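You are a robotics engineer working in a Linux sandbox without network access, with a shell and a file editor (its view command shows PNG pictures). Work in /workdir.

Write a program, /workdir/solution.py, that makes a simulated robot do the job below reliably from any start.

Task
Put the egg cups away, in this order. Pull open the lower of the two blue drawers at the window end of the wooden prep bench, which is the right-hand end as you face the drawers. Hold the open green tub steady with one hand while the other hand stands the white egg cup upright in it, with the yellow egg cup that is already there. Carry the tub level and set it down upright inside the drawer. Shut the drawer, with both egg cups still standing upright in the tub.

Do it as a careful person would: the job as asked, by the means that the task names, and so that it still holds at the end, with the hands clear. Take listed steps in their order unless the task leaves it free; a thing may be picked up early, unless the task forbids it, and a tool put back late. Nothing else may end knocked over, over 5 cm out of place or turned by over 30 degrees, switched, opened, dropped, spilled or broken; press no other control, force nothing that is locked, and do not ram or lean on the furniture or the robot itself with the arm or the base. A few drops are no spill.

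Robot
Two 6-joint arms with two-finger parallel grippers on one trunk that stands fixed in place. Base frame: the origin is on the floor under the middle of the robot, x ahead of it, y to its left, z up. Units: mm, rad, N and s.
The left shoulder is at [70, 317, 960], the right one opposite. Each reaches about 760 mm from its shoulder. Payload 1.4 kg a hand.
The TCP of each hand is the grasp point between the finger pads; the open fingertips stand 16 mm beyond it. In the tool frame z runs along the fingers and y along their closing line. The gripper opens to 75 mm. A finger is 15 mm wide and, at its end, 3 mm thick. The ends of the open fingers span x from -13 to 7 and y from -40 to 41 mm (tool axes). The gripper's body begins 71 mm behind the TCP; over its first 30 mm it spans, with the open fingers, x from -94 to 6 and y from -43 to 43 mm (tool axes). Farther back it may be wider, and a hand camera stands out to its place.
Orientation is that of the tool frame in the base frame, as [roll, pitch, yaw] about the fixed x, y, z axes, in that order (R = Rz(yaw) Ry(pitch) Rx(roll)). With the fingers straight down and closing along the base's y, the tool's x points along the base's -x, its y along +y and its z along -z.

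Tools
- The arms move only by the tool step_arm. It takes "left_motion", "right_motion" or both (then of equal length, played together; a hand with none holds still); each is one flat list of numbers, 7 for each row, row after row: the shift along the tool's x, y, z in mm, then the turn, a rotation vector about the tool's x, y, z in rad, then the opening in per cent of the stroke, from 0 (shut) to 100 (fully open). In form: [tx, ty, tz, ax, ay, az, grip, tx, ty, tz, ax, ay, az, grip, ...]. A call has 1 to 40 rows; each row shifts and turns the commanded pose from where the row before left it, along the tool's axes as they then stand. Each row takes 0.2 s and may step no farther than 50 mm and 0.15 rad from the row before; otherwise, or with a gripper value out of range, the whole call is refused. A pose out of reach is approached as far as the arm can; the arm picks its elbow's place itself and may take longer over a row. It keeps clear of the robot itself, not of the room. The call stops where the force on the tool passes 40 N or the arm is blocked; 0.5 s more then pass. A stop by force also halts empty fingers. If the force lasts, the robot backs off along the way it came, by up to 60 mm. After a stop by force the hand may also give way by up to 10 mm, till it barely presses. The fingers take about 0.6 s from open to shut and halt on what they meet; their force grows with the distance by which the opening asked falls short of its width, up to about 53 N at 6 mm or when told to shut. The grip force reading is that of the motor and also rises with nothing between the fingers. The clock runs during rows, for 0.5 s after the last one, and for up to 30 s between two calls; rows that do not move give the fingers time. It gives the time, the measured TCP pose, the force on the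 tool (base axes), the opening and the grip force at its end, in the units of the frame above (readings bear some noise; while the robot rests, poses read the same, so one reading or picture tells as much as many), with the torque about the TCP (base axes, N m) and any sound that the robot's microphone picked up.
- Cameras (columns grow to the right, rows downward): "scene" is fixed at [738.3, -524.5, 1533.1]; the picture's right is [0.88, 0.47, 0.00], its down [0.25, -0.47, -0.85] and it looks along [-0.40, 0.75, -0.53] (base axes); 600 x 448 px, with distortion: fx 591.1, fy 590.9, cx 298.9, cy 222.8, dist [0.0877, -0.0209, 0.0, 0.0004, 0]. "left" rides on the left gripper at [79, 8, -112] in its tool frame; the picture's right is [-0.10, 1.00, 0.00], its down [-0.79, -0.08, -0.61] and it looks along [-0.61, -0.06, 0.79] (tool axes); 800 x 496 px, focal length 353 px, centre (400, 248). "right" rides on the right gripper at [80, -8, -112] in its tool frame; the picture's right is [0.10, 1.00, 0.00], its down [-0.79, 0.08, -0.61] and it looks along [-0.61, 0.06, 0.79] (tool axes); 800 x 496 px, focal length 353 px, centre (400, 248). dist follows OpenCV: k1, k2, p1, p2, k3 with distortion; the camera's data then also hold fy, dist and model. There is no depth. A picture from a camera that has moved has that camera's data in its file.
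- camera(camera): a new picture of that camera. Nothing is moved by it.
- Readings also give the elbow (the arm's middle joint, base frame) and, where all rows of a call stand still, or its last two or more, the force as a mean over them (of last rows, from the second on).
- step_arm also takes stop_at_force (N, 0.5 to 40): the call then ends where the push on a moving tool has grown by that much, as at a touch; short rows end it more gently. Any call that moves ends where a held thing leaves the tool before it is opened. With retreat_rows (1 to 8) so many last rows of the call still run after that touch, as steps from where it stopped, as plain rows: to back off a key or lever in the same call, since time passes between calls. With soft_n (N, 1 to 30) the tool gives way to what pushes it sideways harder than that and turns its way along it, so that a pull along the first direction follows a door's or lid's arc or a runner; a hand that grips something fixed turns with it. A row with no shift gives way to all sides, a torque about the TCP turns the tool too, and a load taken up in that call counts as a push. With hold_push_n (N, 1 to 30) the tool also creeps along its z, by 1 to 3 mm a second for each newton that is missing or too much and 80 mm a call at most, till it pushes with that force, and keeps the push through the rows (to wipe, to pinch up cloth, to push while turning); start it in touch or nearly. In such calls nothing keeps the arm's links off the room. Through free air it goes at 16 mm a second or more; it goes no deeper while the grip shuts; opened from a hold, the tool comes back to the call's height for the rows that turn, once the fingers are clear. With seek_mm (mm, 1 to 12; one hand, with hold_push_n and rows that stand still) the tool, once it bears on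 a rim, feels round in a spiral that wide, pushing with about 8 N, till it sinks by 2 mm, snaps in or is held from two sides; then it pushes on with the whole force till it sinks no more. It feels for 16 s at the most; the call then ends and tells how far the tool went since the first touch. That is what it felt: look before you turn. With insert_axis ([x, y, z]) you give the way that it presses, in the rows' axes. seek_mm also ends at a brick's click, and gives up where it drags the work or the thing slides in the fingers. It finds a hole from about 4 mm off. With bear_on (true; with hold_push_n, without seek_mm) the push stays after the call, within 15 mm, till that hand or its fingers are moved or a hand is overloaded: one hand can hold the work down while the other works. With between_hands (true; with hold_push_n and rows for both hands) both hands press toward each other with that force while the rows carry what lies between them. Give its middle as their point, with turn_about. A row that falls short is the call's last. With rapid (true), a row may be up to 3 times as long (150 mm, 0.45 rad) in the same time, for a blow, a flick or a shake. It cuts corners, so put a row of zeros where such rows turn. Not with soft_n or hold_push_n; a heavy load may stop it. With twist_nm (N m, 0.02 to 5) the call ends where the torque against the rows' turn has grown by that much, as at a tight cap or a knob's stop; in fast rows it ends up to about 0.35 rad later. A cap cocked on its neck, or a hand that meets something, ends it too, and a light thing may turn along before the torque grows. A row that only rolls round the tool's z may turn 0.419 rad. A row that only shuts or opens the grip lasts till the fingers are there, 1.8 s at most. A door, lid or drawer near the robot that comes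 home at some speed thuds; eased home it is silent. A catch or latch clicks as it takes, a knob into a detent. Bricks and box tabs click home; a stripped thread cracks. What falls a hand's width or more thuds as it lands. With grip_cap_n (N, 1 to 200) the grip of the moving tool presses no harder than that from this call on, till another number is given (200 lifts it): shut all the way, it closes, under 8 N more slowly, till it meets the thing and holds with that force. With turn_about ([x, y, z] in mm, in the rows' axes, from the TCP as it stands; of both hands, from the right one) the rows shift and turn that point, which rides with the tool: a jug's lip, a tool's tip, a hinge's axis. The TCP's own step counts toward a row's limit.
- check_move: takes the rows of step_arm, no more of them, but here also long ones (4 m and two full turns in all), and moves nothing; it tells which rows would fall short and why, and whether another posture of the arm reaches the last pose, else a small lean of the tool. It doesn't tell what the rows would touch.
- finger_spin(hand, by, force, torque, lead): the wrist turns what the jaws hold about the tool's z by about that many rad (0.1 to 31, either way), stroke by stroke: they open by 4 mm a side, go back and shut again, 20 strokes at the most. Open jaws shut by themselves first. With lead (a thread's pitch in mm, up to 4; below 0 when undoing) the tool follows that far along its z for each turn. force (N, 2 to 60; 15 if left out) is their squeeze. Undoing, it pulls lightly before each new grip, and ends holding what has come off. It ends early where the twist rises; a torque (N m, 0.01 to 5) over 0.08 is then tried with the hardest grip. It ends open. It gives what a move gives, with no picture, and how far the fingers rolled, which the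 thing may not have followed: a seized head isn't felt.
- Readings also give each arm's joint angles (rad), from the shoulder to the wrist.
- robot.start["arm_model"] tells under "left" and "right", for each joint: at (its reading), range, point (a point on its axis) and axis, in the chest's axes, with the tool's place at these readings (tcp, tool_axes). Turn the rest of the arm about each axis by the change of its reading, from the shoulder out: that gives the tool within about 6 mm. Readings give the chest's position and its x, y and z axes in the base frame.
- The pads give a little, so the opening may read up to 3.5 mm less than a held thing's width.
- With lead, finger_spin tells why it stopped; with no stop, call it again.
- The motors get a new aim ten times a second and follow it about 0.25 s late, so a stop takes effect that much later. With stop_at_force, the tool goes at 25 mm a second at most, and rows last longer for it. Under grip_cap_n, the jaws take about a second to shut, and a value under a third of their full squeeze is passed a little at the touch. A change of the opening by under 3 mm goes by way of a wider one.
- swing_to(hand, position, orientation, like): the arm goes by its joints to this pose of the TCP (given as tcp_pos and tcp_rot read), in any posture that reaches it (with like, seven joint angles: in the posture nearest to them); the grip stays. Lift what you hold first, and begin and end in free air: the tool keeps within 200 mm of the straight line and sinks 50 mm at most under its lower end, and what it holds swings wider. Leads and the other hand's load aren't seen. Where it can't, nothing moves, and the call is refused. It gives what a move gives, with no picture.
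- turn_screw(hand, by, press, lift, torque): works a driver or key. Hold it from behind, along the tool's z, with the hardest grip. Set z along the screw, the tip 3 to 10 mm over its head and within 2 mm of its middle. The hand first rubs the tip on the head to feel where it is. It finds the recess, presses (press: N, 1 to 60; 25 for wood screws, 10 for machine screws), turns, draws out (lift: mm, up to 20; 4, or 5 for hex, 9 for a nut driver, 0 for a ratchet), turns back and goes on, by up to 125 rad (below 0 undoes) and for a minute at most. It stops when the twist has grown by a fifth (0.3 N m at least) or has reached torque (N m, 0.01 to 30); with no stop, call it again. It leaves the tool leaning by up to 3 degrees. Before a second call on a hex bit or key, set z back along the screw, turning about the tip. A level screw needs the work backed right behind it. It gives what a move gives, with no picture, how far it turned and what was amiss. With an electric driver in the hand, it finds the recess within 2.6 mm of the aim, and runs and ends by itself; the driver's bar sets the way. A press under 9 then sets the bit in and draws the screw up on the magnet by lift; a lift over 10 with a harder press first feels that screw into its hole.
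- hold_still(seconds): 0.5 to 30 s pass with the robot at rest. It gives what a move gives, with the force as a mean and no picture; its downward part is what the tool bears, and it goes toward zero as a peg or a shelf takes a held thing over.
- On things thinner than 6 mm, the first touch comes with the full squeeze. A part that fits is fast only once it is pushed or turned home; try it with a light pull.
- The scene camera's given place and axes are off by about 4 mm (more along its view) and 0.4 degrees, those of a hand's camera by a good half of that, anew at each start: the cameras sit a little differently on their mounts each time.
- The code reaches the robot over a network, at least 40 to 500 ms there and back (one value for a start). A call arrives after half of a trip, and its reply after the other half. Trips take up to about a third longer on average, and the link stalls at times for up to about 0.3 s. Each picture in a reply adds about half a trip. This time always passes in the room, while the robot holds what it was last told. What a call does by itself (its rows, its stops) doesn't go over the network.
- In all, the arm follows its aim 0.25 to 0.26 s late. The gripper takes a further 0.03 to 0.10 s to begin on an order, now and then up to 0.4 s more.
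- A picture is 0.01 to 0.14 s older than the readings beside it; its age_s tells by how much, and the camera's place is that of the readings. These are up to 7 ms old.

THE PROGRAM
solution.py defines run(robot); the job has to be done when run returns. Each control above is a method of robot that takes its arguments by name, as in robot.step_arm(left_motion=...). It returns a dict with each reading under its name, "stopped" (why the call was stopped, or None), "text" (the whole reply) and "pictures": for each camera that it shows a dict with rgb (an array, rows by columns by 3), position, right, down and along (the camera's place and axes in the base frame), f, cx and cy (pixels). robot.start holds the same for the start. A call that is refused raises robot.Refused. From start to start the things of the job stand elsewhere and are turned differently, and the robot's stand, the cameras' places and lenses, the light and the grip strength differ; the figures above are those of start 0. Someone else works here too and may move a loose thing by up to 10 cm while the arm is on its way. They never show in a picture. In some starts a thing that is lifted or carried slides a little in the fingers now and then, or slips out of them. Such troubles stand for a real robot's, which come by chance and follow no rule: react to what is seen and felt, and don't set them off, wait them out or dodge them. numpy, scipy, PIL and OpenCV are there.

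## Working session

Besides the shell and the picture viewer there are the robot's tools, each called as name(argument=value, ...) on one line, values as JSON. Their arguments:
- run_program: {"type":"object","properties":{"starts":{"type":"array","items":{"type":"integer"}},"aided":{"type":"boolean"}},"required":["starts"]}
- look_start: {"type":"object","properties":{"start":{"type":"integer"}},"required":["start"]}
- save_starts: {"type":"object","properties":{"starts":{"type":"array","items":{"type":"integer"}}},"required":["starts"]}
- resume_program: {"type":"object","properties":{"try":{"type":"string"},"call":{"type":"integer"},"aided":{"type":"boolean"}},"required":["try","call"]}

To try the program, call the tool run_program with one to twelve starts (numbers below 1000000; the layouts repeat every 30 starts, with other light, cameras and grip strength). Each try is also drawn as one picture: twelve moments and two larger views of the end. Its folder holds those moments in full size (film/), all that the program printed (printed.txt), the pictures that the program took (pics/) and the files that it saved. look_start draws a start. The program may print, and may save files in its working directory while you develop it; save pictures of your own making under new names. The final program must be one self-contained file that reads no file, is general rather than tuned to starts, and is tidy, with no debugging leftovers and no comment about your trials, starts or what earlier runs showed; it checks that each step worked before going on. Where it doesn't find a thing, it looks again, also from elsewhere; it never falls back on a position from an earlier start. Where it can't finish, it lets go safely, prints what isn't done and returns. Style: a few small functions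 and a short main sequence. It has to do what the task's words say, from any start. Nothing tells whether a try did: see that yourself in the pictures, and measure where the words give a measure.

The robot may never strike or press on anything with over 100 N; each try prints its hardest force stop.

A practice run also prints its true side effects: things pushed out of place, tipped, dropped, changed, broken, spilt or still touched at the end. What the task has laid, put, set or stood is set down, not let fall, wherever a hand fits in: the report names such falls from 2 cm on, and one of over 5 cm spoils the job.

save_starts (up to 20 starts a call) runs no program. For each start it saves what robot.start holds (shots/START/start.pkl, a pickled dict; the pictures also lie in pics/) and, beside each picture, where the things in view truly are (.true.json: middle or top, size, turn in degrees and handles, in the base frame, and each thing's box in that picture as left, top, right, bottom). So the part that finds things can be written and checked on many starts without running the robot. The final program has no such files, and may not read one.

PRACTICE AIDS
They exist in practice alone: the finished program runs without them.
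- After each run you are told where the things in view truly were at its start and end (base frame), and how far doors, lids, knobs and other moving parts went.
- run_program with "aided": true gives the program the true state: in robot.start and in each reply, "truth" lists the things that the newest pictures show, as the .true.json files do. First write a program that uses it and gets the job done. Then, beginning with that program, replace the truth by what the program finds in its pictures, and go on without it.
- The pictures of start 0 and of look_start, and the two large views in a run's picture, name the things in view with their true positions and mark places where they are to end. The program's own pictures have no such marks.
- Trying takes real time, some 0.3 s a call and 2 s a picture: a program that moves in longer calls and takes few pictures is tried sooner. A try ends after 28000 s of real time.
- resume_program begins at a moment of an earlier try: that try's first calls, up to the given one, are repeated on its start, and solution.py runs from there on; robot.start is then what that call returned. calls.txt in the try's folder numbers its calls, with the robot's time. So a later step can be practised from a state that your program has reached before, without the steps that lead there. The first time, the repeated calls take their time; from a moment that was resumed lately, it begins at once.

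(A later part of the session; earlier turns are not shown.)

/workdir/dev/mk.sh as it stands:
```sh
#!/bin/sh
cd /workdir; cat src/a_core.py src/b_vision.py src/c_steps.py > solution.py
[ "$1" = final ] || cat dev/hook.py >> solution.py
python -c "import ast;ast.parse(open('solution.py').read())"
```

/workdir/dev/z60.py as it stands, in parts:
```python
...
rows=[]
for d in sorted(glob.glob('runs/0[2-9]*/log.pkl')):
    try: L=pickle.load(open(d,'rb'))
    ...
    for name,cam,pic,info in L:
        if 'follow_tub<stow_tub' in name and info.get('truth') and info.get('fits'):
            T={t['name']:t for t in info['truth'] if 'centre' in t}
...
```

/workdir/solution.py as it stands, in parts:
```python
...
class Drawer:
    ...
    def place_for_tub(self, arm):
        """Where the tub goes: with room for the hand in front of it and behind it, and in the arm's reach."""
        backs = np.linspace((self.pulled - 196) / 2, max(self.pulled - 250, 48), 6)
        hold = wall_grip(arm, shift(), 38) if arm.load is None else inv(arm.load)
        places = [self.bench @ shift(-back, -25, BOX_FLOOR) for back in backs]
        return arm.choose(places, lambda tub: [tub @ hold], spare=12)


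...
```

```bash
cd /workdir; sed -i "s/'follow_tub<stow_tub' in name/('follow_tub<stow_tub' in name or 'follow_tub<lower_tub' in name)/; s#runs/0\[2-9\]\*/log.pkl#runs/'+sys.argv[1]+'/log.pkl#" dev/z60.py; python dev/z60.py '056*'; python dev/sum.py '056*' | cut -c1-420; for d in runs/056*; do echo $d; grep -A16 ">> place" $d/trace.txt | tail -17 | grep -v "fit tub\|pic" | cut -c1-150; done | head -150
```

```text
   36 056_start163 head  45 pulled 347 tub [-100.  -33.  692.] cam rel [-141.  -93.   37.] believed [-105.  -17.  673.]
   39 056_start151 head  -0 pulled 295 tub [-54. -16. 701.] cam rel [-132.  -94.   59.] believed [-56. -29. 672.]
   39 056_start2023 head  45 pulled 348 tub [-99. -33. 687.] cam rel [-140.  -89.   41.] believed [-101.  -26.  670.]
   40 056_start133 head  45 pulled 352 tub [-104.  -29.  689.] cam rel [-138.  -91.   40.] believed [-104.  -23.  671.]
   41 056_start172 head  -0 pulled 293 tub [-54. -18. 699.] cam rel [-128.  -93.   61.] believed [-55. -27. 673.]
   53 056_start194 head  45 pulled 331 tub [-75. -33. 691.] cam rel [-132.  -96.   44.] believed [-51. -44. 671.]
   63 056_start191 head  45 pulled 378 tub [-113.  -37.  695.] cam rel [-131.  -92.   53.] believed [-116.  -29.  668.]
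   71 056_start185 head  45 pulled 362 tub [-90. -39. 698.] cam rel [-132.  -90.   61.] believed [-93. -26. 672.]
   75 056_start150 head  45 pulled 372 tub [-93. -37. 692.] cam rel [-134.  -90.   38.] believed [-99. -27. 671.]
   75 056_start29 head  -0 pulled 361 tub [-81. -20. 705.] cam rel [-135.  -91.   44.] believed [-76. -16. 670.]
056_start133 P263 F-7 P362 t++ t++ t++ t++ t++ t93 S-0 t92 S-0 t85 t63 t77 t90 t89 t92 t91 t90 S0 t89 t91 t89 c90 L1.3 c84 L1.6 c77 L1.2 t84 t84 D+11 t90 t90 cy99 [-2 38 4] t90 S1 D+30 t++ t++ cy98 cy97 [11 -28 4] [-1 37 4] f59 f66 f67 f76 f68 f70 f79 f49 f64 f64 f65 f64 f76 f69 f76 f77  F-6 P200 F+1 b91 P0 | tilt 3 3 | #42 short:level_tub:uld meet the other arm; #43 short:level_tub:uld meet the other arm; #47 short:
056_start150 P322 F-4 P377 t94 t++ t++ t++ t++ t87 S-2 t++ S-3 t83 t60 t78 t94 t94 t90 t93 t92 S-0 t91 t90 t90 c90 L1.3 c72 L1.3 c28 L0.3 <<Trying again: the white egg cup is not where it was>> t91 t92 t89 c68 L1.1 c72 L1.2 c67 L1.0 t84 t84 D+12 t88 t89 cy99 [-5 47 4] t90 S0 D+28 t++ t++ cy++ cy++ [14 -26 4] [-5 46 4] f52 f66 f68 f77 f75 f84 f82 f53 f62 f60 f65 f68 f84 f79 f79 f79  F+0 P263 F+4 b98 P0 | tilt 3 4 | #1
056_start151 P248 F-1 P299 t++ t99 t99 t98 t98 t94 S-1 t92 S-1 t87 t87 t85 c72 L1.3 c63 L1.2 c74 L1.1 t83 t82 D+11 t89 t88 cy91 [-3 46 4] t92 S-1 D+30 t++ t++ cy97 cy92 [16 -26 4] [-1 43 4] f55 f64 f67 f57 f81 f78 f75 f74 f53 f42 f62 f63 f65 f64 f66 f66  F+1 P199 F-3 b93 P0 | tilt 2 2 | #101 click
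056_start163 P266 F-8 P357 t++ t98 t98 t++ t++ t98 S-2 t95 S-2 t85 t57 t80 t88 t90 t87 t93 t98 S1 t90 t90 t91 c91 L1.4 c81 L1.6 c13 L0.0 <<Trying again: the white egg cup is not where it was>> t89 t89 t89 c89 L1.5 c81 L1.6 c69 L1.1 t84 t84 D+12 t90 t90 cy99 [-2 42 4] t++ S1 D+28 t++ t++ cy97 cy++ [-1 40 4] [14 -26 4] f61 f63 f72 f73 f73 f70 f71 f68 f71 f67 f61 f63 f62 f64 f75 f59  F-6 P207 F+4 b94 P0 | tilt 2 2 | #42
056_start172 P241 F+1 P298 t++ t98 t98 t++ t++ t93 S-0 t85 S-0 t88 t88 t89 c70 L1.2 c57 L1.1 c68 L1.1 t81 t81 D+11 t88 t88 cy94 [1 47 4] t90 S-0 D+28 t++ t++ cy95 cy++ [2 46 4] [15 -26 4] f45 f59 f70 f64 f77 f78 f78 f76 f65 f60 f60 f66 f76 f73 f73 f76  F+1 P201 F-1 b96 P0 | tilt 2 3 | #103 click
056_start185 P286 F+2 P359 t94 t78 t77 t92 t92 t91 S6 t95 S0 t90 t85 t90 t89 t86 t91 t91 t93 S-1 t91 t91 t92 c87 L1.5 c81 L1.6 c78 L1.2 t83 t82 D+12 t90 t90 cy99 [0 45 4] t90 S-1 D+30 t++ t++ cy++ cy92 [16 -25 4] [2 44 4] f58 f65 f88 f70 f85 f77 f84 f48 f60 f57 f68 f65 f77 f75 f77 f79 [19 -27 4] F-1 P228 F-7 b94 P0 | tilt 1 4 | #122 click
056_start191 P359 F-3 P380 t99 t++ t++ t89 t89 t93 S-4 t72 S-3 t83 t48 t83 t93 t93 t90 t91 t95 S7 t93 t93 t80 t72 S-6 t90 t91 t92 c84 L1.6 c75 L1.5 c84 L1.5 t85 t85 D+14 t89 t89 cy96 [-2 48 4] t98 S-5 D+31 t++ t++ cy80 cy94 [-0 48 4] [-7 -24 3] f70 f++ f++ f++ f++ f++ f62 f66 f47 f48 f61 f60 f70 f78 f69 f71 [-2 -29 4] [-2 -28 4] <<Trying again: an egg cup had fallen over in the tub>> t++ t++ cy97 cy95 [16 -47 4] [-0 
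056_start194 P238 F-3 P333 t97 t++ t++ t92 t91 t86 S18 <<Trying again: the tub has slid in the fingers>> D+24 t97 t++ t++ t97 t95 t89 S-1 t93 S-2 t92 t64 t69 t84 t83 t93 t93 t88 S-2 t91 t91 t90 c91 L1.4 c86 L1.6 c84 L1.5 t84 t84 D+12 t90 t90 cy97 [0 44 4] t++ S1 D+29 t++ t++ cy++ cy89 [18 -29 4] [2 44 4] f65 f62 f68 f73 f74 f80 f55 f49 f65 f62 f59 f64 f65 f75 f72 f75  F+1 P202 F-4 b98 P0 | tilt 3 3 | #64 short:level_
056_start2023 P262 F-8 P353 t++ t++ t++ t++ t++ t90 S-1 t++ S-3 t93 t63 t93 t93 t93 t93 t92 t93 S2 t91 t91 t91 c91 L1.3 c80 L1.4 c81 L1.2 t84 t84 D+9 t88 t88 cy97 [-1 47 4] t91 S2 D+30 t++ t++ cy++ cy++ [14 -26 4] [-0 45 4] f63 f66 f64 f73 f72 f68 f79 f49 f64 f66 f61 f61 f64 f76 f77 f71  F-2 P204 F+5 b91 P0 | tilt 3 3 | #115 click
056_start29 P317 F+4 P371 t++ t++ t++ t++ t++ t98 S-1 t96 S-0 t91 t91 t91 c90 L1.5 c83 L1.4 c84 L1.3 t82 t82 D+12 t89 t89 cy94 [-4 44 4] t++ S-0 D+30 t++ t++ cy++ cy++ [15 -26 4] [-3 43 4] f61 f63 f84 f85 f82 f85 f81 f80 f65 f61 f70 f65 f70 f68 f72 f75  F-9 P259 F-3 b96 P1 | tilt 1 2 | #106 click
runs/056_start133
>> place [-106.5  -25.   598. ] 362.36
  #87 196.1 r go<carry<stow_tub [456 238 732] lag [ -3.4 -10.  -12.4] w 2.0 
  #88 197.9 r go<carry<lower_tub [459 245 716] lag [ -2.3  -9.2 -11.1] w 2.0 
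>> slid 1.26
  #90 200.7 r go<carry<lower [458 243 672] lag [ -2.7 -10.5 -11.5] w 2.0 
>> down True [-1.  -0.7 29.6]
  #91 202.5 r touch_down<set_down<stow_tub [457 242 666] lag [ -2.3 -10.4 -12.1] w 2.0 
  #92 204.3 r touch_down<set_down<stow_tub [456 241 660] lag [ -1.9 -10.5 -12.1] w 2.0 
  #93 206.2 r touch_down<set_down<stow_tub [456 241 657] lag [-1.  -8.8 -9.1] w 2.0 
  #94 208.0 r touch_down<set_down<stow_tub [456 241 653] lag [-0.2 -7.9 -7.1] w 2.0 
  #95 209.8 r touch_down<set_down<stow_tub [457 243 654] lag [ 2.  -5.1 -0.2] w 2.0 
  #96 211.8 r set_down<stow_tub [458 244 654] lag [ -1.2  -9.8 -10.5] w 2.0 
  #97 213.5 r grip<set_down<stow_tub [463 249 663] lag [ 3.  -4.3 -1.7] w 24.4 
  #98 216.1 r set_down<stow_tub [456 241 706] lag [  2.   -6.5 -14.2] w 24.4 
  #99 218.3 r stow_tub [457 242 760] lag [  3.1  -5.1 -11. ] w 24.4 
runs/056_start150
>> place [-90.7 -25.  598. ] 377.43
  #96 212.7 r go<carry<stow_tub [499 204 742] lag [ -4.7  -7.5 -11. ] w 2.1 
  #97 214.5 r go<carry<lower_tub [506 214 725] lag [-3.  -7.5 -9.9] w 2.1 
>> slid 0.61
  #99 217.3 r go<carry<lower [503 212 681] lag [ -4.2  -9.  -11.4] w 2.1 
>> down True [-2.1 -0.2 28.4]
  #100 219.2 r touch_down<set_down<stow_tub [503 212 676] lag [ -3.   -7.8 -10.3] w 2.1 
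  #101 221.0 r touch_down<set_down<stow_tub [503 212 670] lag [-2.7 -7.3 -9.9] w 2.1 
  #102 222.8 r touch_down<set_down<stow_tub [502 212 666] lag [-2.3 -6.4 -8. ] w 2.1 
  #103 224.6 r touch_down<set_down<stow_tub [502 211 661] lag [-1.1 -6.  -7.4] w 2.1 
  #104 226.3 r touch_down<set_down<stow_tub [502 211 659] lag [ 0.2 -4.6 -3.1] w 2.1 
  #105 228.2 r set_down<stow_tub [504 214 661] lag [-2.7 -6.8 -9.1] w 2.1 
  #106 229.8 r grip<set_down<stow_tub [504 214 662] lag [-2.4 -6.2 -8.2] w 24.1 
  #107 232.3 r set_down<stow_tub [500 209 712] lag [ -1.1  -5.2 -14.1] w 24.1 
  #108 234.6 r stow_tub [499 210 765] lag [  1.4  -1.9 -11.4] w 24.1 
runs/056_start151
>> place [-51.8 -25.  598. ] 299.50
  #65 154.3 r go<carry<stow_tub [ 384 -245  722] lag [-9.6 -3.5 -4.2] w 2.3 
  #66 157.1 r go<carry<lower_tub [ 438 -248  699] lag [-6.1 -2.9 -2.4] w 2.3 
>> slid -1.21
  #68 160.6 r go<carry<lower [ 432 -249  654] lag [-8.9 -3.7 -3.2] w 2.3 
>> down True [-3.1 -0.8 29.5]
  #69 162.6 r touch_down<set_down<stow_tub [ 430 -249  648] lag [-8.7 -3.9 -3.8] w 2.3 
  #70 164.6 r touch_down<set_down<stow_tub [ 429 -249  642] lag [-8.7 -3.4 -3.1] w 2.3 
  #71 166.6 r touch_down<set_down<stow_tub [ 427 -249  636] lag [-8.8 -3.5 -3.4] w 2.3 
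  #72 168.6 r touch_down<set_down<stow_tub [ 426 -249  630] lag [-7.9 -4.3 -3.4] w 2.3 
  #73 170.6 r touch_down<set_down<stow_tub [ 425 -249  624] lag [-7.8 -4.  -3.8] w 2.3 
  #74 172.6 r touch_down<set_down<stow_tub [ 428 -248  624] lag [-3.5 -3.6  2. ] w 2.3 
  #75 174.6 r touch_down<set_down<stow_tub [ 433 -248  623] lag [ 2.9 -3.   7.2] w 2.3 
  #76 176.8 r set_down<stow_tub [ 439 -247  623] lag [-2.9 -3.1 -2.7] w 2.3 
  #77 178.6 r grip<set_down<stow_tub [ 439 -247  624] lag [-2.8 -3.1 -2.6] w 24.4 
runs/056_start163
>> place [-107.1  -25.   598. ] 357.10
  #94 210.2 r go<carry<stow_tub [458 237 728] lag [ -3.1  -9.1 -14.2] w 2.3 
  #95 211.9 r go<carry<lower_tub [462 245 716] lag [  0.6  -8.2 -11.2] w 2.3 
>> slid 1.88
  #97 214.9 r go<carry<lower [458 242 670] lag [  0.2 -10.3 -12.6] w 2.3 
>> down True [-1.7 -1.3 28.4]
  #98 216.7 r touch_down<set_down<stow_tub [458 243 667] lag [ 1.  -9.  -9.5] w 2.3 
  #99 218.5 r touch_down<set_down<stow_tub [456 241 660] lag [  0.4  -9.9 -10.9] w 2.3 
  #100 220.3 r touch_down<set_down<stow_tub [455 239 653] lag [  0.2 -10.1 -12. ] w 2.3 
  #101 222.1 r touch_down<set_down<stow_tub [455 240 650] lag [ 1.4 -8.8 -8.2] w 2.3 
  #102 223.8 r touch_down<set_down<stow_tub [455 241 649] lag [ 2.3 -6.2 -3.5] w 2.3 
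  #103 225.6 r set_down<stow_tub [455 243 651] lag [  0.5  -8.6 -10.9] w 2.3 
  #104 227.2 r grip<set_down<stow_tub [458 246 656] lag [ 2.9 -5.4 -5.8] w 24.2 
  #105 229.8 r set_down<stow_tub [451 240 703] lag [  1.5  -5.5 -14.6] w 24.2 
  #106 232.0 r stow_tub [453 242 754] lag [  3.6  -3.1 -13.2] w 24.2 
runs/056_start172
>> place [-51.2 -25.  598. ] 298.48
  #67 155.7 r go<carry<stow_tub [ 383 -151  724] lag [-11.   -6.7  -4.2] w 2.2 
  #68 158.5 r go<carry<lower_tub [ 438 -147  702] lag [-8.  -4.9 -2.1] w 2.2 
>> slid -0.69
  #70 162.0 r go<carry<lower [ 433 -149  656] lag [-10.2  -5.5  -4.3] w 2.2 
>> down True [-2.  -0.7 27.6]
  #71 163.9 r touch_down<set_down<stow_tub [ 432 -149  651] lag [-9.  -5.2 -3.2] w 2.2 
  #72 165.8 r touch_down<set_down<stow_tub [ 431 -150  645] lag [-8.5 -5.9 -2.9] w 2.2 
  #73 167.8 r touch_down<set_down<stow_tub [ 429 -149  639] lag [-9.5 -5.6 -3.3] w 2.2 
  #74 169.8 r touch_down<set_down<stow_tub [ 428 -150  633] lag [-9.1 -5.7 -3.2] w 2.2 
  #75 171.8 r touch_down<set_down<stow_tub [ 428 -149  629] lag [-6.8 -5.2 -1. ] w 2.2 
  #76 173.7 r touch_down<set_down<stow_tub [ 432 -147  629] lag [-1.3 -3.1  5.1] w 2.2 
  #77 175.8 r set_down<stow_tub [ 436 -146  630] lag [-6.7 -4.5 -4.2] w 2.2 
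  #78 177.6 r grip<set_down<stow_tub [ 437 -145  630] lag [-5.2 -3.6 -3.7] w 24.5 
  #79 180.3 r set_down<stow_tub [ 435 -143  690] lag [-0.8 -1.4 -0.9] w 24.5 
runs/056_start185
>> place [-82. -25. 598.] 359.94
  #84 184.1 r go<carry<stow_tub [456 159 728] lag [-4.5 -8.2 -6.6] w 2.2 
  #85 186.0 r go<carry<lower_tub [473 177 710] lag [-1.8 -5.2 -5. ] w 2.2 
>> slid -1.24
  #87 188.7 r go<carry<lower [469 172 667] lag [-3.  -6.6 -4.8] w 2.2 
>> down True [-2.1 -0.1 30.2]
  #88 190.5 r touch_down<set_down<stow_tub [468 172 663] lag [-2.3 -6.  -3.4] w 2.2 
  #89 192.2 r touch_down<set_down<stow_tub [468 171 658] lag [-1.4 -5.6 -2.4] w 2.2 
  #90 194.0 r touch_down<set_down<stow_tub [467 170 651] lag [-1.5 -5.5 -3. ] w 2.2 
  #91 195.8 r touch_down<set_down<stow_tub [467 170 646] lag [-0.9 -4.7 -1.5] w 2.2 
  #92 197.5 r touch_down<set_down<stow_tub [466 169 641] lag [-0.2 -4.9 -1.4] w 2.2 
  #93 199.4 r touch_down<set_down<stow_tub [466 169 637] lag [ 0.7 -3.4  1.4] w 2.2 
  #94 201.1 r touch_down<set_down<stow_tub [467 171 637] lag [ 2.4 -0.5  7. ] w 2.2 
  #95 203.1 r set_down<stow_tub [468 173 638] lag [-1.4 -4.6 -3.5] w 2.2 
  #96 204.6 r grip<set_down<stow_tub [470 175 641] lag [ 0.9 -2.6 -0.8] w 24.2 
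runs/056_start191
>> place [-107.7  -25.   598. ] 380.68
  #92 200.9 r go<carry<stow_tub [530 151 741] lag [-5.8 -8.4 -6.9] w 2.4 
  #93 202.8 r go<carry<lower_tub [532 154 715] lag [ -5.1 -10.1  -8.4] w 2.4 
>> slid -5.11
  #95 205.6 r go<carry<lower [532 157 676] lag [-5.1 -9.4 -7.4] w 2.3 
>> down True [ 0.8  0.4 30.8]
  #96 207.4 r touch_down<set_down<stow_tub [531 156 670] lag [-4.4 -8.7 -7.3] w 2.3 
  #97 209.2 r touch_down<set_down<stow_tub [531 156 664] lag [-3.8 -8.  -6.9] w 2.3 
  #98 210.9 r touch_down<set_down<stow_tub [530 156 660] lag [-3.2 -7.2 -4.6] w 2.3 
  #99 212.7 r touch_down<set_down<stow_tub [529 156 656] lag [-3.  -5.8 -3.2] w 2.3 
  #100 214.5 r touch_down<set_down<stow_tub [529 158 654] lag [-1.9 -3.3  1. ] w 2.3 
  #101 216.3 r set_down<stow_tub [532 161 655] lag [-2.9 -6.  -6.4] w 2.3 
  #102 218.7 r grip<set_down<stow_tub [532 159 654] lag [-2.9 -7.8 -7.7] w 24.2 
  #103 221.3 r set_down<stow_tub [529 159 708] lag [ -0.5  -3.1 -10.5] w 24.2 
  #104 223.5 r stow_tub [530 160 758] lag [ 0.7 -1.2 -9.7] w 24.2 
runs/056_start194
>> place [-68.7 -25.  598. ] 333.48
  #105 245.4 r go<carry<stow_tub [433 192 727] lag [-2.7 -3.6 -7.7] w 2.3 
  #106 247.7 r go<carry<lower_tub [455 219 707] lag [-2.1 -1.3 -7.1] w 2.3 
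>> slid 1.75
  #108 250.7 r go<carry<lower [453 212 663] lag [-3.2 -5.6 -8.5] w 2.3 
>> down True [-4.  -2.4 28.6]
  #109 252.6 r touch_down<set_down<stow_tub [454 213 660] lag [-1.6 -3.8 -5.8] w 2.3 
  #110 254.5 r touch_down<set_down<stow_tub [452 212 654] lag [-1.9 -3.9 -6.1] w 2.3 
  #111 256.4 r touch_down<set_down<stow_tub [450 210 646] lag [-2.7 -5.1 -8.1] w 2.3 
  #112 258.4 r touch_down<set_down<stow_tub [451 211 644] lag [-0.4 -3.1 -4. ] w 2.3 
  #113 260.3 r touch_down<set_down<stow_tub [451 213 643] lag [0.6 0.4 1. ] w 2.3 
  #114 262.2 r set_down<stow_tub [454 216 646] lag [-0.7 -2.4 -5.9] w 2.3 
  #115 264.0 r grip<set_down<stow_tub [456 219 649] lag [ 1.3  0.2 -2.1] w 24.3 
  #116 266.7 r set_down<stow_tub [451 214 700] lag [ 1.7  0.8 -8.3] w 24.3 
  #117 269.2 r stow_tub [432 194 748] lag [ 1.9 -1.  -9.3] w 24.3 
runs/056_start2023
>> place [-98.7 -25.  598. ] 353.62
  #82 194.4 r go<carry<stow_tub [458 236 735] lag [-4.2 -8.1 -9.8] w 2.1 
  #83 196.2 r go<carry<lower_tub [462 244 717] lag [-3.4 -7.8 -9.6] w 2.1 
>> slid 2.71
  #85 199.1 r go<carry<lower [460 245 675] lag [-4.1 -7.4 -9.1] w 2.1 
>> down True [-0.4  0.7 30.3]
  #86 200.9 r touch_down<set_down<stow_tub [462 245 674] lag [-1.8 -6.1 -4.5] w 2.1 
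  #87 202.8 r touch_down<set_down<stow_tub [459 243 666] lag [-2.9 -6.4 -6.2] w 2.1 
  #88 204.7 r touch_down<set_down<stow_tub [457 241 656] lag [-3.8 -7.9 -9.6] w 2.1 
  #89 206.5 r touch_down<set_down<stow_tub [458 242 656] lag [-2.2 -5.8 -4. ] w 2.1 
  #90 208.4 r touch_down<set_down<stow_tub [460 245 657] lag [ 0.8 -1.9  2.6] w 2.1 
  #91 210.4 r set_down<stow_tub [461 245 657] lag [-3.4 -7.2 -8.4] w 2.1 
  #92 212.1 r grip<set_down<stow_tub [463 248 663] lag [-0.8 -3.7 -2.9] w 24.5 
  #93 214.7 r set_down<stow_tub [458 242 709] lag [ -0.2  -4.1 -12.1] w 24.5 
  #94 217.0 r stow_tub [459 244 761] lag [  0.9  -2.  -10.2] w 24.5 
runs/056_start29
>> place [-87.8 -25.  598. ] 371.54
  #69 150.7 r go<carry<stow_tub [ 492 -252  725] lag [-11.8  -2.4  -6.2] w 2.4 
  #70 152.7 r go<carry<lower_tub [ 510 -252  704] lag [-10.6  -2.   -5.7] w 2.4 
>> slid -0.74
  #72 155.6 r go<carry<lower [ 509 -253  661] lag [-10.5  -2.3  -5.5] w 2.4 
```

```bash
cd /workdir; sh dev/mk.sh; sed -i 's/backs = np.linspace((self.pulled - 196) \/ 2, max(self.pulled - 250, 48), 6)/backs = [self.pulled - 216]/' solution.py; grep -n "backs = " solution.py
```

```text
650:        backs = [self.pulled - 216]
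```

run_program(starts=[2023,185,172,29], aided=true)

```text
start 2023: the program ran to its end; ended at 320 s after 136 calls; force stops 0; side effects: none; picture: runs/057_start2023/film.png
truly, at the start (base frame, mm): fourth lower bench drawer from the left middle [610.0, 538.0, 619.0], slid to 0.0 (shut 0.0, open 405.0); egg cup middle [486.0, 626.0, 898.0], turned 172.0 degrees; laundry pod tub middle [495.0, 453.0, 907.0], turned 135.0 degrees; pod tub top [495.0, 453.0, 884.0], turned 135.0 degrees; egg cup middle [523.0, 445.0, 902.0], turned 135.0 degrees; third upper bench drawer from the left middle [304.0, 845.0, 754.0], slid to 0.0 (shut 0.0, open 405.0); egg middle [486.0, 793.0, 913.0], turned -39.0 degrees; egg middle [536.0, 744.0, 913.0], turned -37.0 degrees; third lower bench drawer from the left middle [303.0, 845.0, 619.0], slid to -0.0 (shut 0.0, open 405.0)
truly, at the end (base frame, mm): fourth lower bench drawer from the left middle [610.0, 538.0, 619.0], slid to -0.0 (shut 0.0, open 405.0)
truly, parts that move: fourth lower bench drawer from the left slides from 0 (shut) to 405 (open) mm: 0 at the start, 0 to 349 on the way, -0 at the end; third upper bench drawer from the left slides from 0 (shut) to 405 (open) mm: 0 at the start, 0 to 0 on the way, 0 at the end; third lower bench drawer from the left slides from 0 (shut) to 405 (open) mm: -0 at the start, -0 to -0 on the way, -0 at the end; fourth upper bench drawer from the left slides from 0 (shut) to 405 (open) mm: 0 at the start, 0 to 0 on the way, 0 at the end

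start 185: the program ran to its end; ended at 281 s after 124 calls; force stops 0; side effects: none; picture: runs/057_start185/film.png
truly, at the start (base frame, mm): fourth lower bench drawer from the left middle [610.0, 467.0, 619.0], slid to 0.0 (shut 0.0, open 405.0); egg cup middle [447.0, 564.0, 898.0], turned 121.0 degrees; laundry pod tub middle [495.0, 382.0, 907.0], turned 135.0 degrees; pod tub top [495.0, 382.0, 884.0], turned 135.0 degrees; third upper bench drawer from the left middle [304.0, 775.0, 754.0], slid to 0.0 (shut 0.0, open 405.0); egg middle [486.0, 723.0, 913.0], turned -39.0 degrees; third lower bench drawer from the left middle [303.0, 774.0, 619.0], slid to -0.0 (shut 0.0, open 405.0); orange half middle [413.0, 849.0, 911.0], turned 135.0 degrees; egg middle [536.0, 673.0, 913.0], turned -37.0 degrees; egg cup middle [523.0, 375.0, 902.0], turned 135.0 degrees; orange half middle [344.0, 917.0, 911.0], turned 135.0 degrees; egg middle [525.0, 761.0, 913.0], turned -30.0 degrees; egg tray middle [552.0, 735.0, 888.0], turned 135.0 degrees; small board middle [403.0, 912.0, 887.0], turned 135.0 degrees; juice glass middle [247.0, 984.0, 928.0], turned 135.0 degrees
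truly, at the end (base frame, mm): fourth lower bench drawer from the left middle [610.0, 467.0, 619.0], slid to -0.0 (shut 0.0, open 405.0); water measure middle [604.0, 612.0, 918.0], turned 135.0 degrees; egg middle [536.0, 673.0, 913.0], turned -37.0 degrees; fourth upper bench drawer from the left middle [611.0, 468.0, 754.0], slid to 0.0 (shut 0.0, open 405.0)
truly, parts that move: fourth lower bench drawer from the left slides from 0 (shut) to 405 (open) mm: 0 at the start, 0 to 361.6 on the way, -0 at the end; third upper bench drawer from the left slides from 0 (shut) to 405 (open) mm: 0 at the start, 0 to 0 on the way, 0 at the end; third lower bench drawer from the left slides from 0 (shut) to 405 (open) mm: -0 at the start, -0 to -0 on the way, -0 at the end; fourth upper bench drawer from the left slides from 0 (shut) to 405 (open) mm: 0 at the start, 0 to 0 on the way, 0 at the end

start 172: the program ran to its end; ended at 280 s after 118 calls; force stops 1, the hardest at 43 N; side effects: none; picture: runs/057_start172/film.png
truly, at the start (base frame, mm): fourth lower bench drawer from the left middle [712.0, -51.0, 619.0], slid to 0.0 (shut 0.0, open 405.0); egg cup middle [678.0, 206.0, 898.0], turned -90.0 degrees; laundry pod tub middle [570.0, -30.0, 907.0], turned 90.0 degrees; pod tub top [570.0, -30.0, 884.0], turned 90.0 degrees; egg cup middle [585.0, -55.0, 902.0], turned 90.0 degrees; third upper bench drawer from the left middle [713.0, 383.0, 754.0], slid to 0.0 (shut 0.0, open 405.0); egg middle [805.0, 217.0, 913.0], turned -84.0 degrees; third lower bench drawer from the left middle [712.0, 383.0, 619.0], slid to -0.0 (shut 0.0, open 405.0); fourth upper bench drawer from the left middle [713.0, -51.0, 754.0], slid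 to 0.0 (shut 0.0, open 405.0); egg middle [805.0, 147.0, 913.0], turned -82.0 degrees; orange half middle [842.0, 358.0, 911.0], turned 90.0 degrees
truly, at the end (base frame, mm): fourth lower bench drawer from the left middle [711.0, -51.0, 619.0], slid to 0.9 (shut 0.0, open 405.0); egg cup middle [751.0, -13.0, 620.0], turned -160.0 degrees; laundry pod tub middle [739.0, -64.0, 625.0], turned 88.0 degrees
truly, parts that move: fourth lower bench drawer from the left slides from 0 (shut) to 405 (open) mm: 0 at the start, 0 to 295.8 on the way, 0.9 at the end; third upper bench drawer from the left slides from 0 (shut) to 405 (open) mm: 0 at the start, 0 to 0 on the way, 0 at the end; third lower bench drawer from the left slides from 0 (shut) to 405 (open) mm: -0 at the start, -0 to -0 on the way, -0 at the end; fourth upper bench drawer from the left slides from 0 (shut) to 405 (open) mm: 0 at the start, 0 to 0 on the way, 0 at the end

start 29: the program ran to its end; ended at 248 s after 106 calls; force stops 0; side effects: none; picture: runs/057_start29/film.png
truly, at the start (base frame, mm): fourth lower bench drawer from the left middle [812.0, -151.0, 619.0], slid to 0.0 (shut 0.0, open 405.0); egg cup middle [648.0, 78.0, 898.0], turned 73.0 degrees; laundry pod tub middle [670.0, -130.0, 907.0], turned 90.0 degrees; pod tub top [670.0, -130.0, 884.0], turned 90.0 degrees; egg cup middle [685.0, -155.0, 902.0], turned 90.0 degrees; third upper bench drawer from the left middle [813.0, 283.0, 754.0], slid to 0.0 (shut 0.0, open 405.0)
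truly, at the end (base frame, mm): fourth lower bench drawer from the left middle [812.0, -151.0, 619.0], slid to 0.1 (shut 0.0, open 405.0); egg cup middle [806.0, -135.0, 620.0], turned 22.0 degrees; laundry pod tub middle [807.0, -176.0, 625.0], turned 90.0 degrees
truly, parts that move: fourth lower bench drawer from the left slides from 0 (shut) to 405 (open) mm: 0 at the start, 0 to 362.8 on the way, 0.1 at the end; third upper bench drawer from the left slides from 0 (shut) to 405 (open) mm: 0 at the start, 0 to 0 on the way, 0 at the end; fourth upper bench drawer from the left slides from 0 (shut) to 405 (open) mm: 0 at the start, 0 to 0 on the way, 0 at the end
```

```bash
cd /workdir; python dev/z60.py '057*'; for d in runs/057_start2023 runs/057_start172 runs/057_start29; do echo $d; awk '/>> place/{n++} n==2' $d/trace.txt | grep -v "fit " | cut -c1-260 | head -30; done
```

```text
    2 057_start2023 head  45 pulled 349 tub [-142.  -32.  692.] cam rel [-135.  -91.   58.] believed [-144.  -25.  672.]
    5 057_start172 head  -0 pulled 296 tub [-90. -14. 696.] cam rel [-131.  -93.   60.] believed [-93. -26. 671.]
   16 057_start29 head  -0 pulled 363 tub [-144.  -23.  701.] cam rel [-133.  -91.   52.] believed [-139.  -19.  669.]
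   18 057_start185 head  45 pulled 362 tub [-140.  -30.  700.] cam rel [-133.  -92.   58.] believed [-157.  -26.  672.]
   22 057_start2023 head  45 pulled 344 tub [-118.  -30.  684.] cam rel [-134.  -92.   63.] believed [-119.  -24.  669.]
   30 057_start172 head  -0 pulled 296 tub [-65. -15. 694.] cam rel [-130.  -95.   65.] believed [-68. -28. 675.]
runs/057_start2023
>> place [-140.3  -25.   598. ] 356.31
  #87 203.7 r go<carry<stow_tub [428 209 722] lag [-6.2 -7.5 -7.5] w 2.2 
  #88 205.6 r go<carry<lower_tub [433 215 705] lag [-5.7 -8.1 -5.4] w 2.2 
  #89 [pic 20 right] egg[340, 284, 686] t3 y104.0 lau[377, 259, 692] t3 y137.0 egg[405, 253, 688] t3 y137.0
>> slid -2.87
  #90 208.9 r go<carry<lower [433 220 693] lag [-4.4 -3.9 26.4] w 2.2 
  #91 210.9 r go<carry<lower [437 227 693] lag [ 0.6  7.2 58.8] w 2.2 
>> down False [10.6  4.7 63.6]
  #92 213.0 r go<carry<lower_tub [439 225 712] lag [ 7.7 16.7 39.5] w 2.2 
  #93 214.9 r go<carry<lower_tub [429 205 698] lag [4.7 6.4 6.9] w 2.2 
  #94 217.1 r go<carry<lower_tub [442 221 692] lag [-2.8 -5.7 -4.3] w 2.2 
  #95 219.0 r go<carry<lower_tub [447 230 698] lag [-5.5 -8.6 -9.8] w 2.2 
  #96 220.0 r go<carry<lower_tub [450 234 702] lag [ -5.8  -8.2 -11.2] w 2.2 
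  #97 [pic 21 right] egg[356, 303, 678] t4 y104.0 lau[392, 278, 684] t4 y137.0 egg[421, 272, 680] t4 y137.0
>> slid 0.54
  #98 223.1 r go<carry<lower [450 235 667] lag [-5.5 -6.5 -5.3] w 2.2 
>> down True [ 1.6  1.1 36.1]
  #99 225.0 r touch_down<set_down<stow_tub [450 234 661] lag [-4.6 -6.  -5. ] w 2.2 
  #100 226.8 r touch_down<set_down<stow_tub [450 234 656] lag [-4.1 -5.  -4.3] w 2.2 
  #101 228.7 r touch_down<set_down<stow_tub [449 234 652] lag [-3.6 -5.  -1.7] w 2.2 
  #102 230.6 r touch_down<set_down<stow_tub [449 233 647] lag [-2.9 -4.6 -1.3] w 2.2 
  #103 232.5 r touch_down<set_down<stow_tub [449 234 646] lag [-2.  -2.8  3.4] w 2.2 
  #104 234.3 r set_down<stow_tub [449 235 645] lag [-4.9 -4.9 -5.8] w 2.2 
  #105 236.1 r grip<set_down<stow_tub [450 237 647] lag [-3.7 -2.8 -4. ] w 24.4 
  #106 238.7 r set_down<stow_tub [447 231 698] lag [ -3.3  -4.  -11. ] w 24.4 
  #107 241.0 r stow_tub [430 213 748] lag [ -2.1  -4.2 -10.6] w 24.4 
  #108 247.0 r go<stow_tub [ 296 -307 1054] lag [ 0.3 -0.4 -2.2] w 24.4 
  #109 249.9 l check_stowed<stow_tub [354 255 926] lag [-1.3  1.7  1.5] w 74.4 
  #110 252.6 l go<look_into<check_cups [386 223 772] lag [ 0.9 -0.9  3.5] w 74.4 
  #111 [pic 22 left] egg[357, 303, 620] t0 y104.0 lau[393, 277, 625] t0 y137.0 egg[422, 271, 620] t0 y138.0
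runs/057_start172
>> place [-85.4 -25.  598. ] 301.43
  #65 155.1 r go<carry<stow_tub [ 383 -146  723] lag [-8.7 -6.9 -4.6] w 2.1 
  #66 157.3 r go<carry<lower_tub [ 399 -143  699] lag [-8.4 -6.1 -3.9] w 2.1 
  #67 [pic 16 right] egg[408, -14, 691] t1 y-159.0 lau[401, -65, 696] t1 y88.0 egg[416, -91, 691] t1 y88.0
>> slid 0.42
  #68 160.6 r go<carry<lower [ 395 -134  673] lag [-12.1   3.   12.7] w 2.1 
  #69 161.7 r go<carry<lower [ 386 -135  670] lag [-24.8  11.5  25.9] w 2.1 stopped in row 3 (right hand): the force on the tool passed its limit at 43 N (the readings are from after the stop); the commanded pose is now the measured one stops so far: 1, the ha
>> down False [-21.2   8.9  47.5]
  #70 164.1 r go<carry<lower_tub [ 388 -148  720] lag [-1.2 -4.8 -6.2] w 2.1  stops so far: 1, the hardest at 43 N
  #71 165.2 r go<carry<lower_tub [ 388 -144  727] lag [-2.4 -5.9 -6. ] w 2.1  stops so far: 1, the hardest at 43 N
  #72 167.8 r go<carry<lower_tub [ 424 -144  703] lag [-2.4 -5.8 -1.4] w 2.1  stops so far: 1, the hardest at 43 N
  #73 [pic 17 right] egg[438, -14, 690] t1 y-159.0 lau[426, -66, 694] t1 y88.0 egg[444, -91, 689] t1 y88.0
>> slid 6.39
  #74 171.1 r go<carry<lower [ 428 -146  665] lag [-0.9 -4.9  0.7] w 2.1  stops so far: 1, the hardest at 43 N
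>> down True [ 1.6  1.  32.1]
  #75 173.0 r touch_down<set_down<stow_tub [ 427 -147  658] lag [-0.3 -5.4  0.2] w 2.1  stops so far: 1, the hardest at 43 N
  #76 175.0 r touch_down<set_down<stow_tub [ 426 -147  652] lag [ 0.3 -5.7 -0.4] w 2.1  stops so far: 1, the hardest at 43 N
  #77 177.1 r touch_down<set_down<stow_tub [ 425 -147  645] lag [ 0.4 -5.9 -1.6] w 2.1  stops so far: 1, the hardest at 43 N
  #78 179.0 r touch_down<set_down<stow_tub [ 424 -147  640] lag [ 0.6 -5.9  0. ] w 2.1  stops so far: 1, the hardest at 43 N
  #79 180.9 r touch_down<set_down<stow_tub [ 425 -146  635] lag [ 3.5 -4.8  0.7] w 2.1  stops so far: 1, the hardest at 43 N
  #80 182.9 r touch_down<set_down<stow_tub [ 429 -144  636] lag [ 9.1 -2.4  7.5] w 2.1  stops so far: 1, the hardest at 43 N
  #81 184.8 r touch_down<set_down<stow_tub [ 433 -142  634] lag [14.4 -0.8 11.9] w 2.1  stops so far: 1, the hardest at 43 N
  #82 187.2 r set_down<stow_tub [ 440 -141  636] lag [ 6.1 -3.6  2.5] w 2.1  stops so far: 1, the hardest at 43 N
  #83 188.9 r grip<set_down<stow_tub [ 442 -139  638] lag [ 8.5 -1.7  4.3] w 24.2  stops so far: 1, the hardest at 43 N
  #84 191.7 r set_down<stow_tub [ 433 -139  691] lag [ 6.3 -1.3  0.1] w 24.2  stops so far: 1, the hardest at 43 N
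  #85 194.3 r stow_tub [ 398 -135  740] lag [ 6.2  1.1 -0.1] w 24.2  stops so far: 1, the hardest at 43 N
  #86 198.4 r go<stow_tub [ 274 -304 1037] lag [-12.4   1.6  -4.5] w 24.2  stops so far: 1, the hardest at 43 N
  #87 199.6 r go<stow_tub [ 293 -304 1045] lag [-12.8   1.6  -1.6] w 24.2  stops so far: 1, the hardest at 43 N
  #88 203.6 r check_stowed<stow_tub [395 -74 922] lag [-3.  -0.9  4. ] w 24.2  stops so far: 1, the hardest at 43 N
  #89 206.3 r go<look_into<check_cups [396 -30 764] lag [6.6 0.7 4.6] w 74.8  stops so far: 1, the hardest at 43 N
runs/057_start29
>> place [-150.3  -25.   598. ] 366.32
  #68 152.7 r go<carry<stow_tub [ 436 -253  727] lag [-11.3  -3.5  -6. ] w 2.2 
  #69 154.7 r go<carry<lower_tub [ 446 -256  704] lag [-9.4 -3.8 -6.4] w 2.2 
  #70 [pic 16 right] egg[445, -133, 696] t1 y22.0 lau[447, -174, 701] t1 y90.0 egg[462, -199, 696] t1 y90.0
>> slid 0.49
  #71 157.8 r go<carry<lower [ 445 -256  664] lag [-9.3 -5.  -5. ] w 2.2 
>> down True [ 0.6 -1.2 31.4]
  #72 159.6 r touch_down<set_down<stow_tub [ 444 -256  660] lag [-8.4 -4.9 -2.3] w 2.2 
  #73 161.5 r touch_down<set_down<stow_tub [ 444 -256  660] lag [-7.1 -4.5  3.2] w 2.2 
  #74 163.3 r set_down<stow_tub [ 444 -255  658] lag [-9.3 -4.  -7.5] w 2.2 
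  #75 165.0 r grip<set_down<stow_tub [ 444 -255  658] lag [-9.2 -4.  -7.4] w 24.1 
  #76 167.6 r set_down<stow_tub [ 447 -254  719] lag [ 0.9 -2.6 -3. ] w 24.1 
  #77 169.9 r stow_tub [ 447 -255  768] lag [ 0.7 -3.4 -3.9] w 24.1 
  #78 173.8 r go<stow_tub [ 280 -322 1048] lag [-1.1 -2.  -3.6] w 24.1 
  #79 177.6 r check_stowed<stow_tub [ 401 -186  925] lag [-2.6 -4.4 -0.4] w 24.1 
  #80 180.3 r go<look_into<check_cups [ 402 -143  770] lag [-1.8 -2.9  0.4] w 75.0 
  #81 [pic 17 right] egg[443, -135, 620] t0 y22.0 lau[445, -176, 625] t0 y90.0 egg[459, -201, 620] t0 y90.0
>> cups [ 14.7 -27.1   4.4] 1.00 [-1.5 40.2  4.4] 1.00
>> cups 
  #82 189.8 r check_stowed<stow_tub [ 401 -183  916] lag [-3.2 -2.  -5.8] w 75.0 
  #83 193.1 r take_hold<slide<retry [ 303 -200  798] lag [ 3.4 -2.2  2.9] w 62.1 
  #84 [pic 18 right] egg[443, -135, 620] t0 y22.0 lau[445, -176, 625] t0 y90.0 egg[459, -201, 620] t0 y90.0
>> front 366.32 365.17
  #85 196.4 r go<take_hold<slide [ 278 -199  733] lag [ 1.9 -1.1  1.5] w 62.1 
  #86 198.7 r go<take_hold<slide [ 278 -200  689] lag [-3.1 -1.5  0.6] w 62.1 
  #87 199.7 r go<take_hold<slide [ 284 -199  689] lag [-2.4 -1.2  0.2] w 62.1 
  #88 201.6 r grip<take_hold<slide [ 282 -200  689] lag [-3.6 -2.1  0. ] w 29.6 
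  #89 205.7 r press<slide<retry [ 390 -200  689] lag [-18.2  -7.4  -0.5] w 29.7 
  #90 207.6 r press<slide<retry [ 389 -200  689] lag [-4.3 -2.3  0.1] w 29.7 
  #91 210.1 r grip<slide<retry [ 389 -199  689] lag [-4.3 -1.4  0.1] w 55.8 
```

```bash
cd /workdir; cat dev/mk.sh; sh dev/mk.sh final; wc solution.py; awk 'length>120' solution.py | wc -l; ls; ls runs | tail -20
```

```text
#!/bin/sh
cd /workdir; cat src/a_core.py src/b_vision.py src/c_steps.py > solution.py
[ "$1" = final ] || cat dev/hook.py >> solution.py
python -c "import ast;ast.parse(open('solution.py').read())"
  938  5894 44735 solution.py
0
dev
final_v047.py
pics
runs
shots
solution.py
src
start0
050_start2023
051_start2023
052_start2023
053_start2023
054_start2023
055_start2023
056_start133
056_start150
056_start151
056_start163
056_start172
056_start185
056_start191
056_start194
056_start2023
056_start29
057_start172
057_start185
057_start2023
057_start29
```

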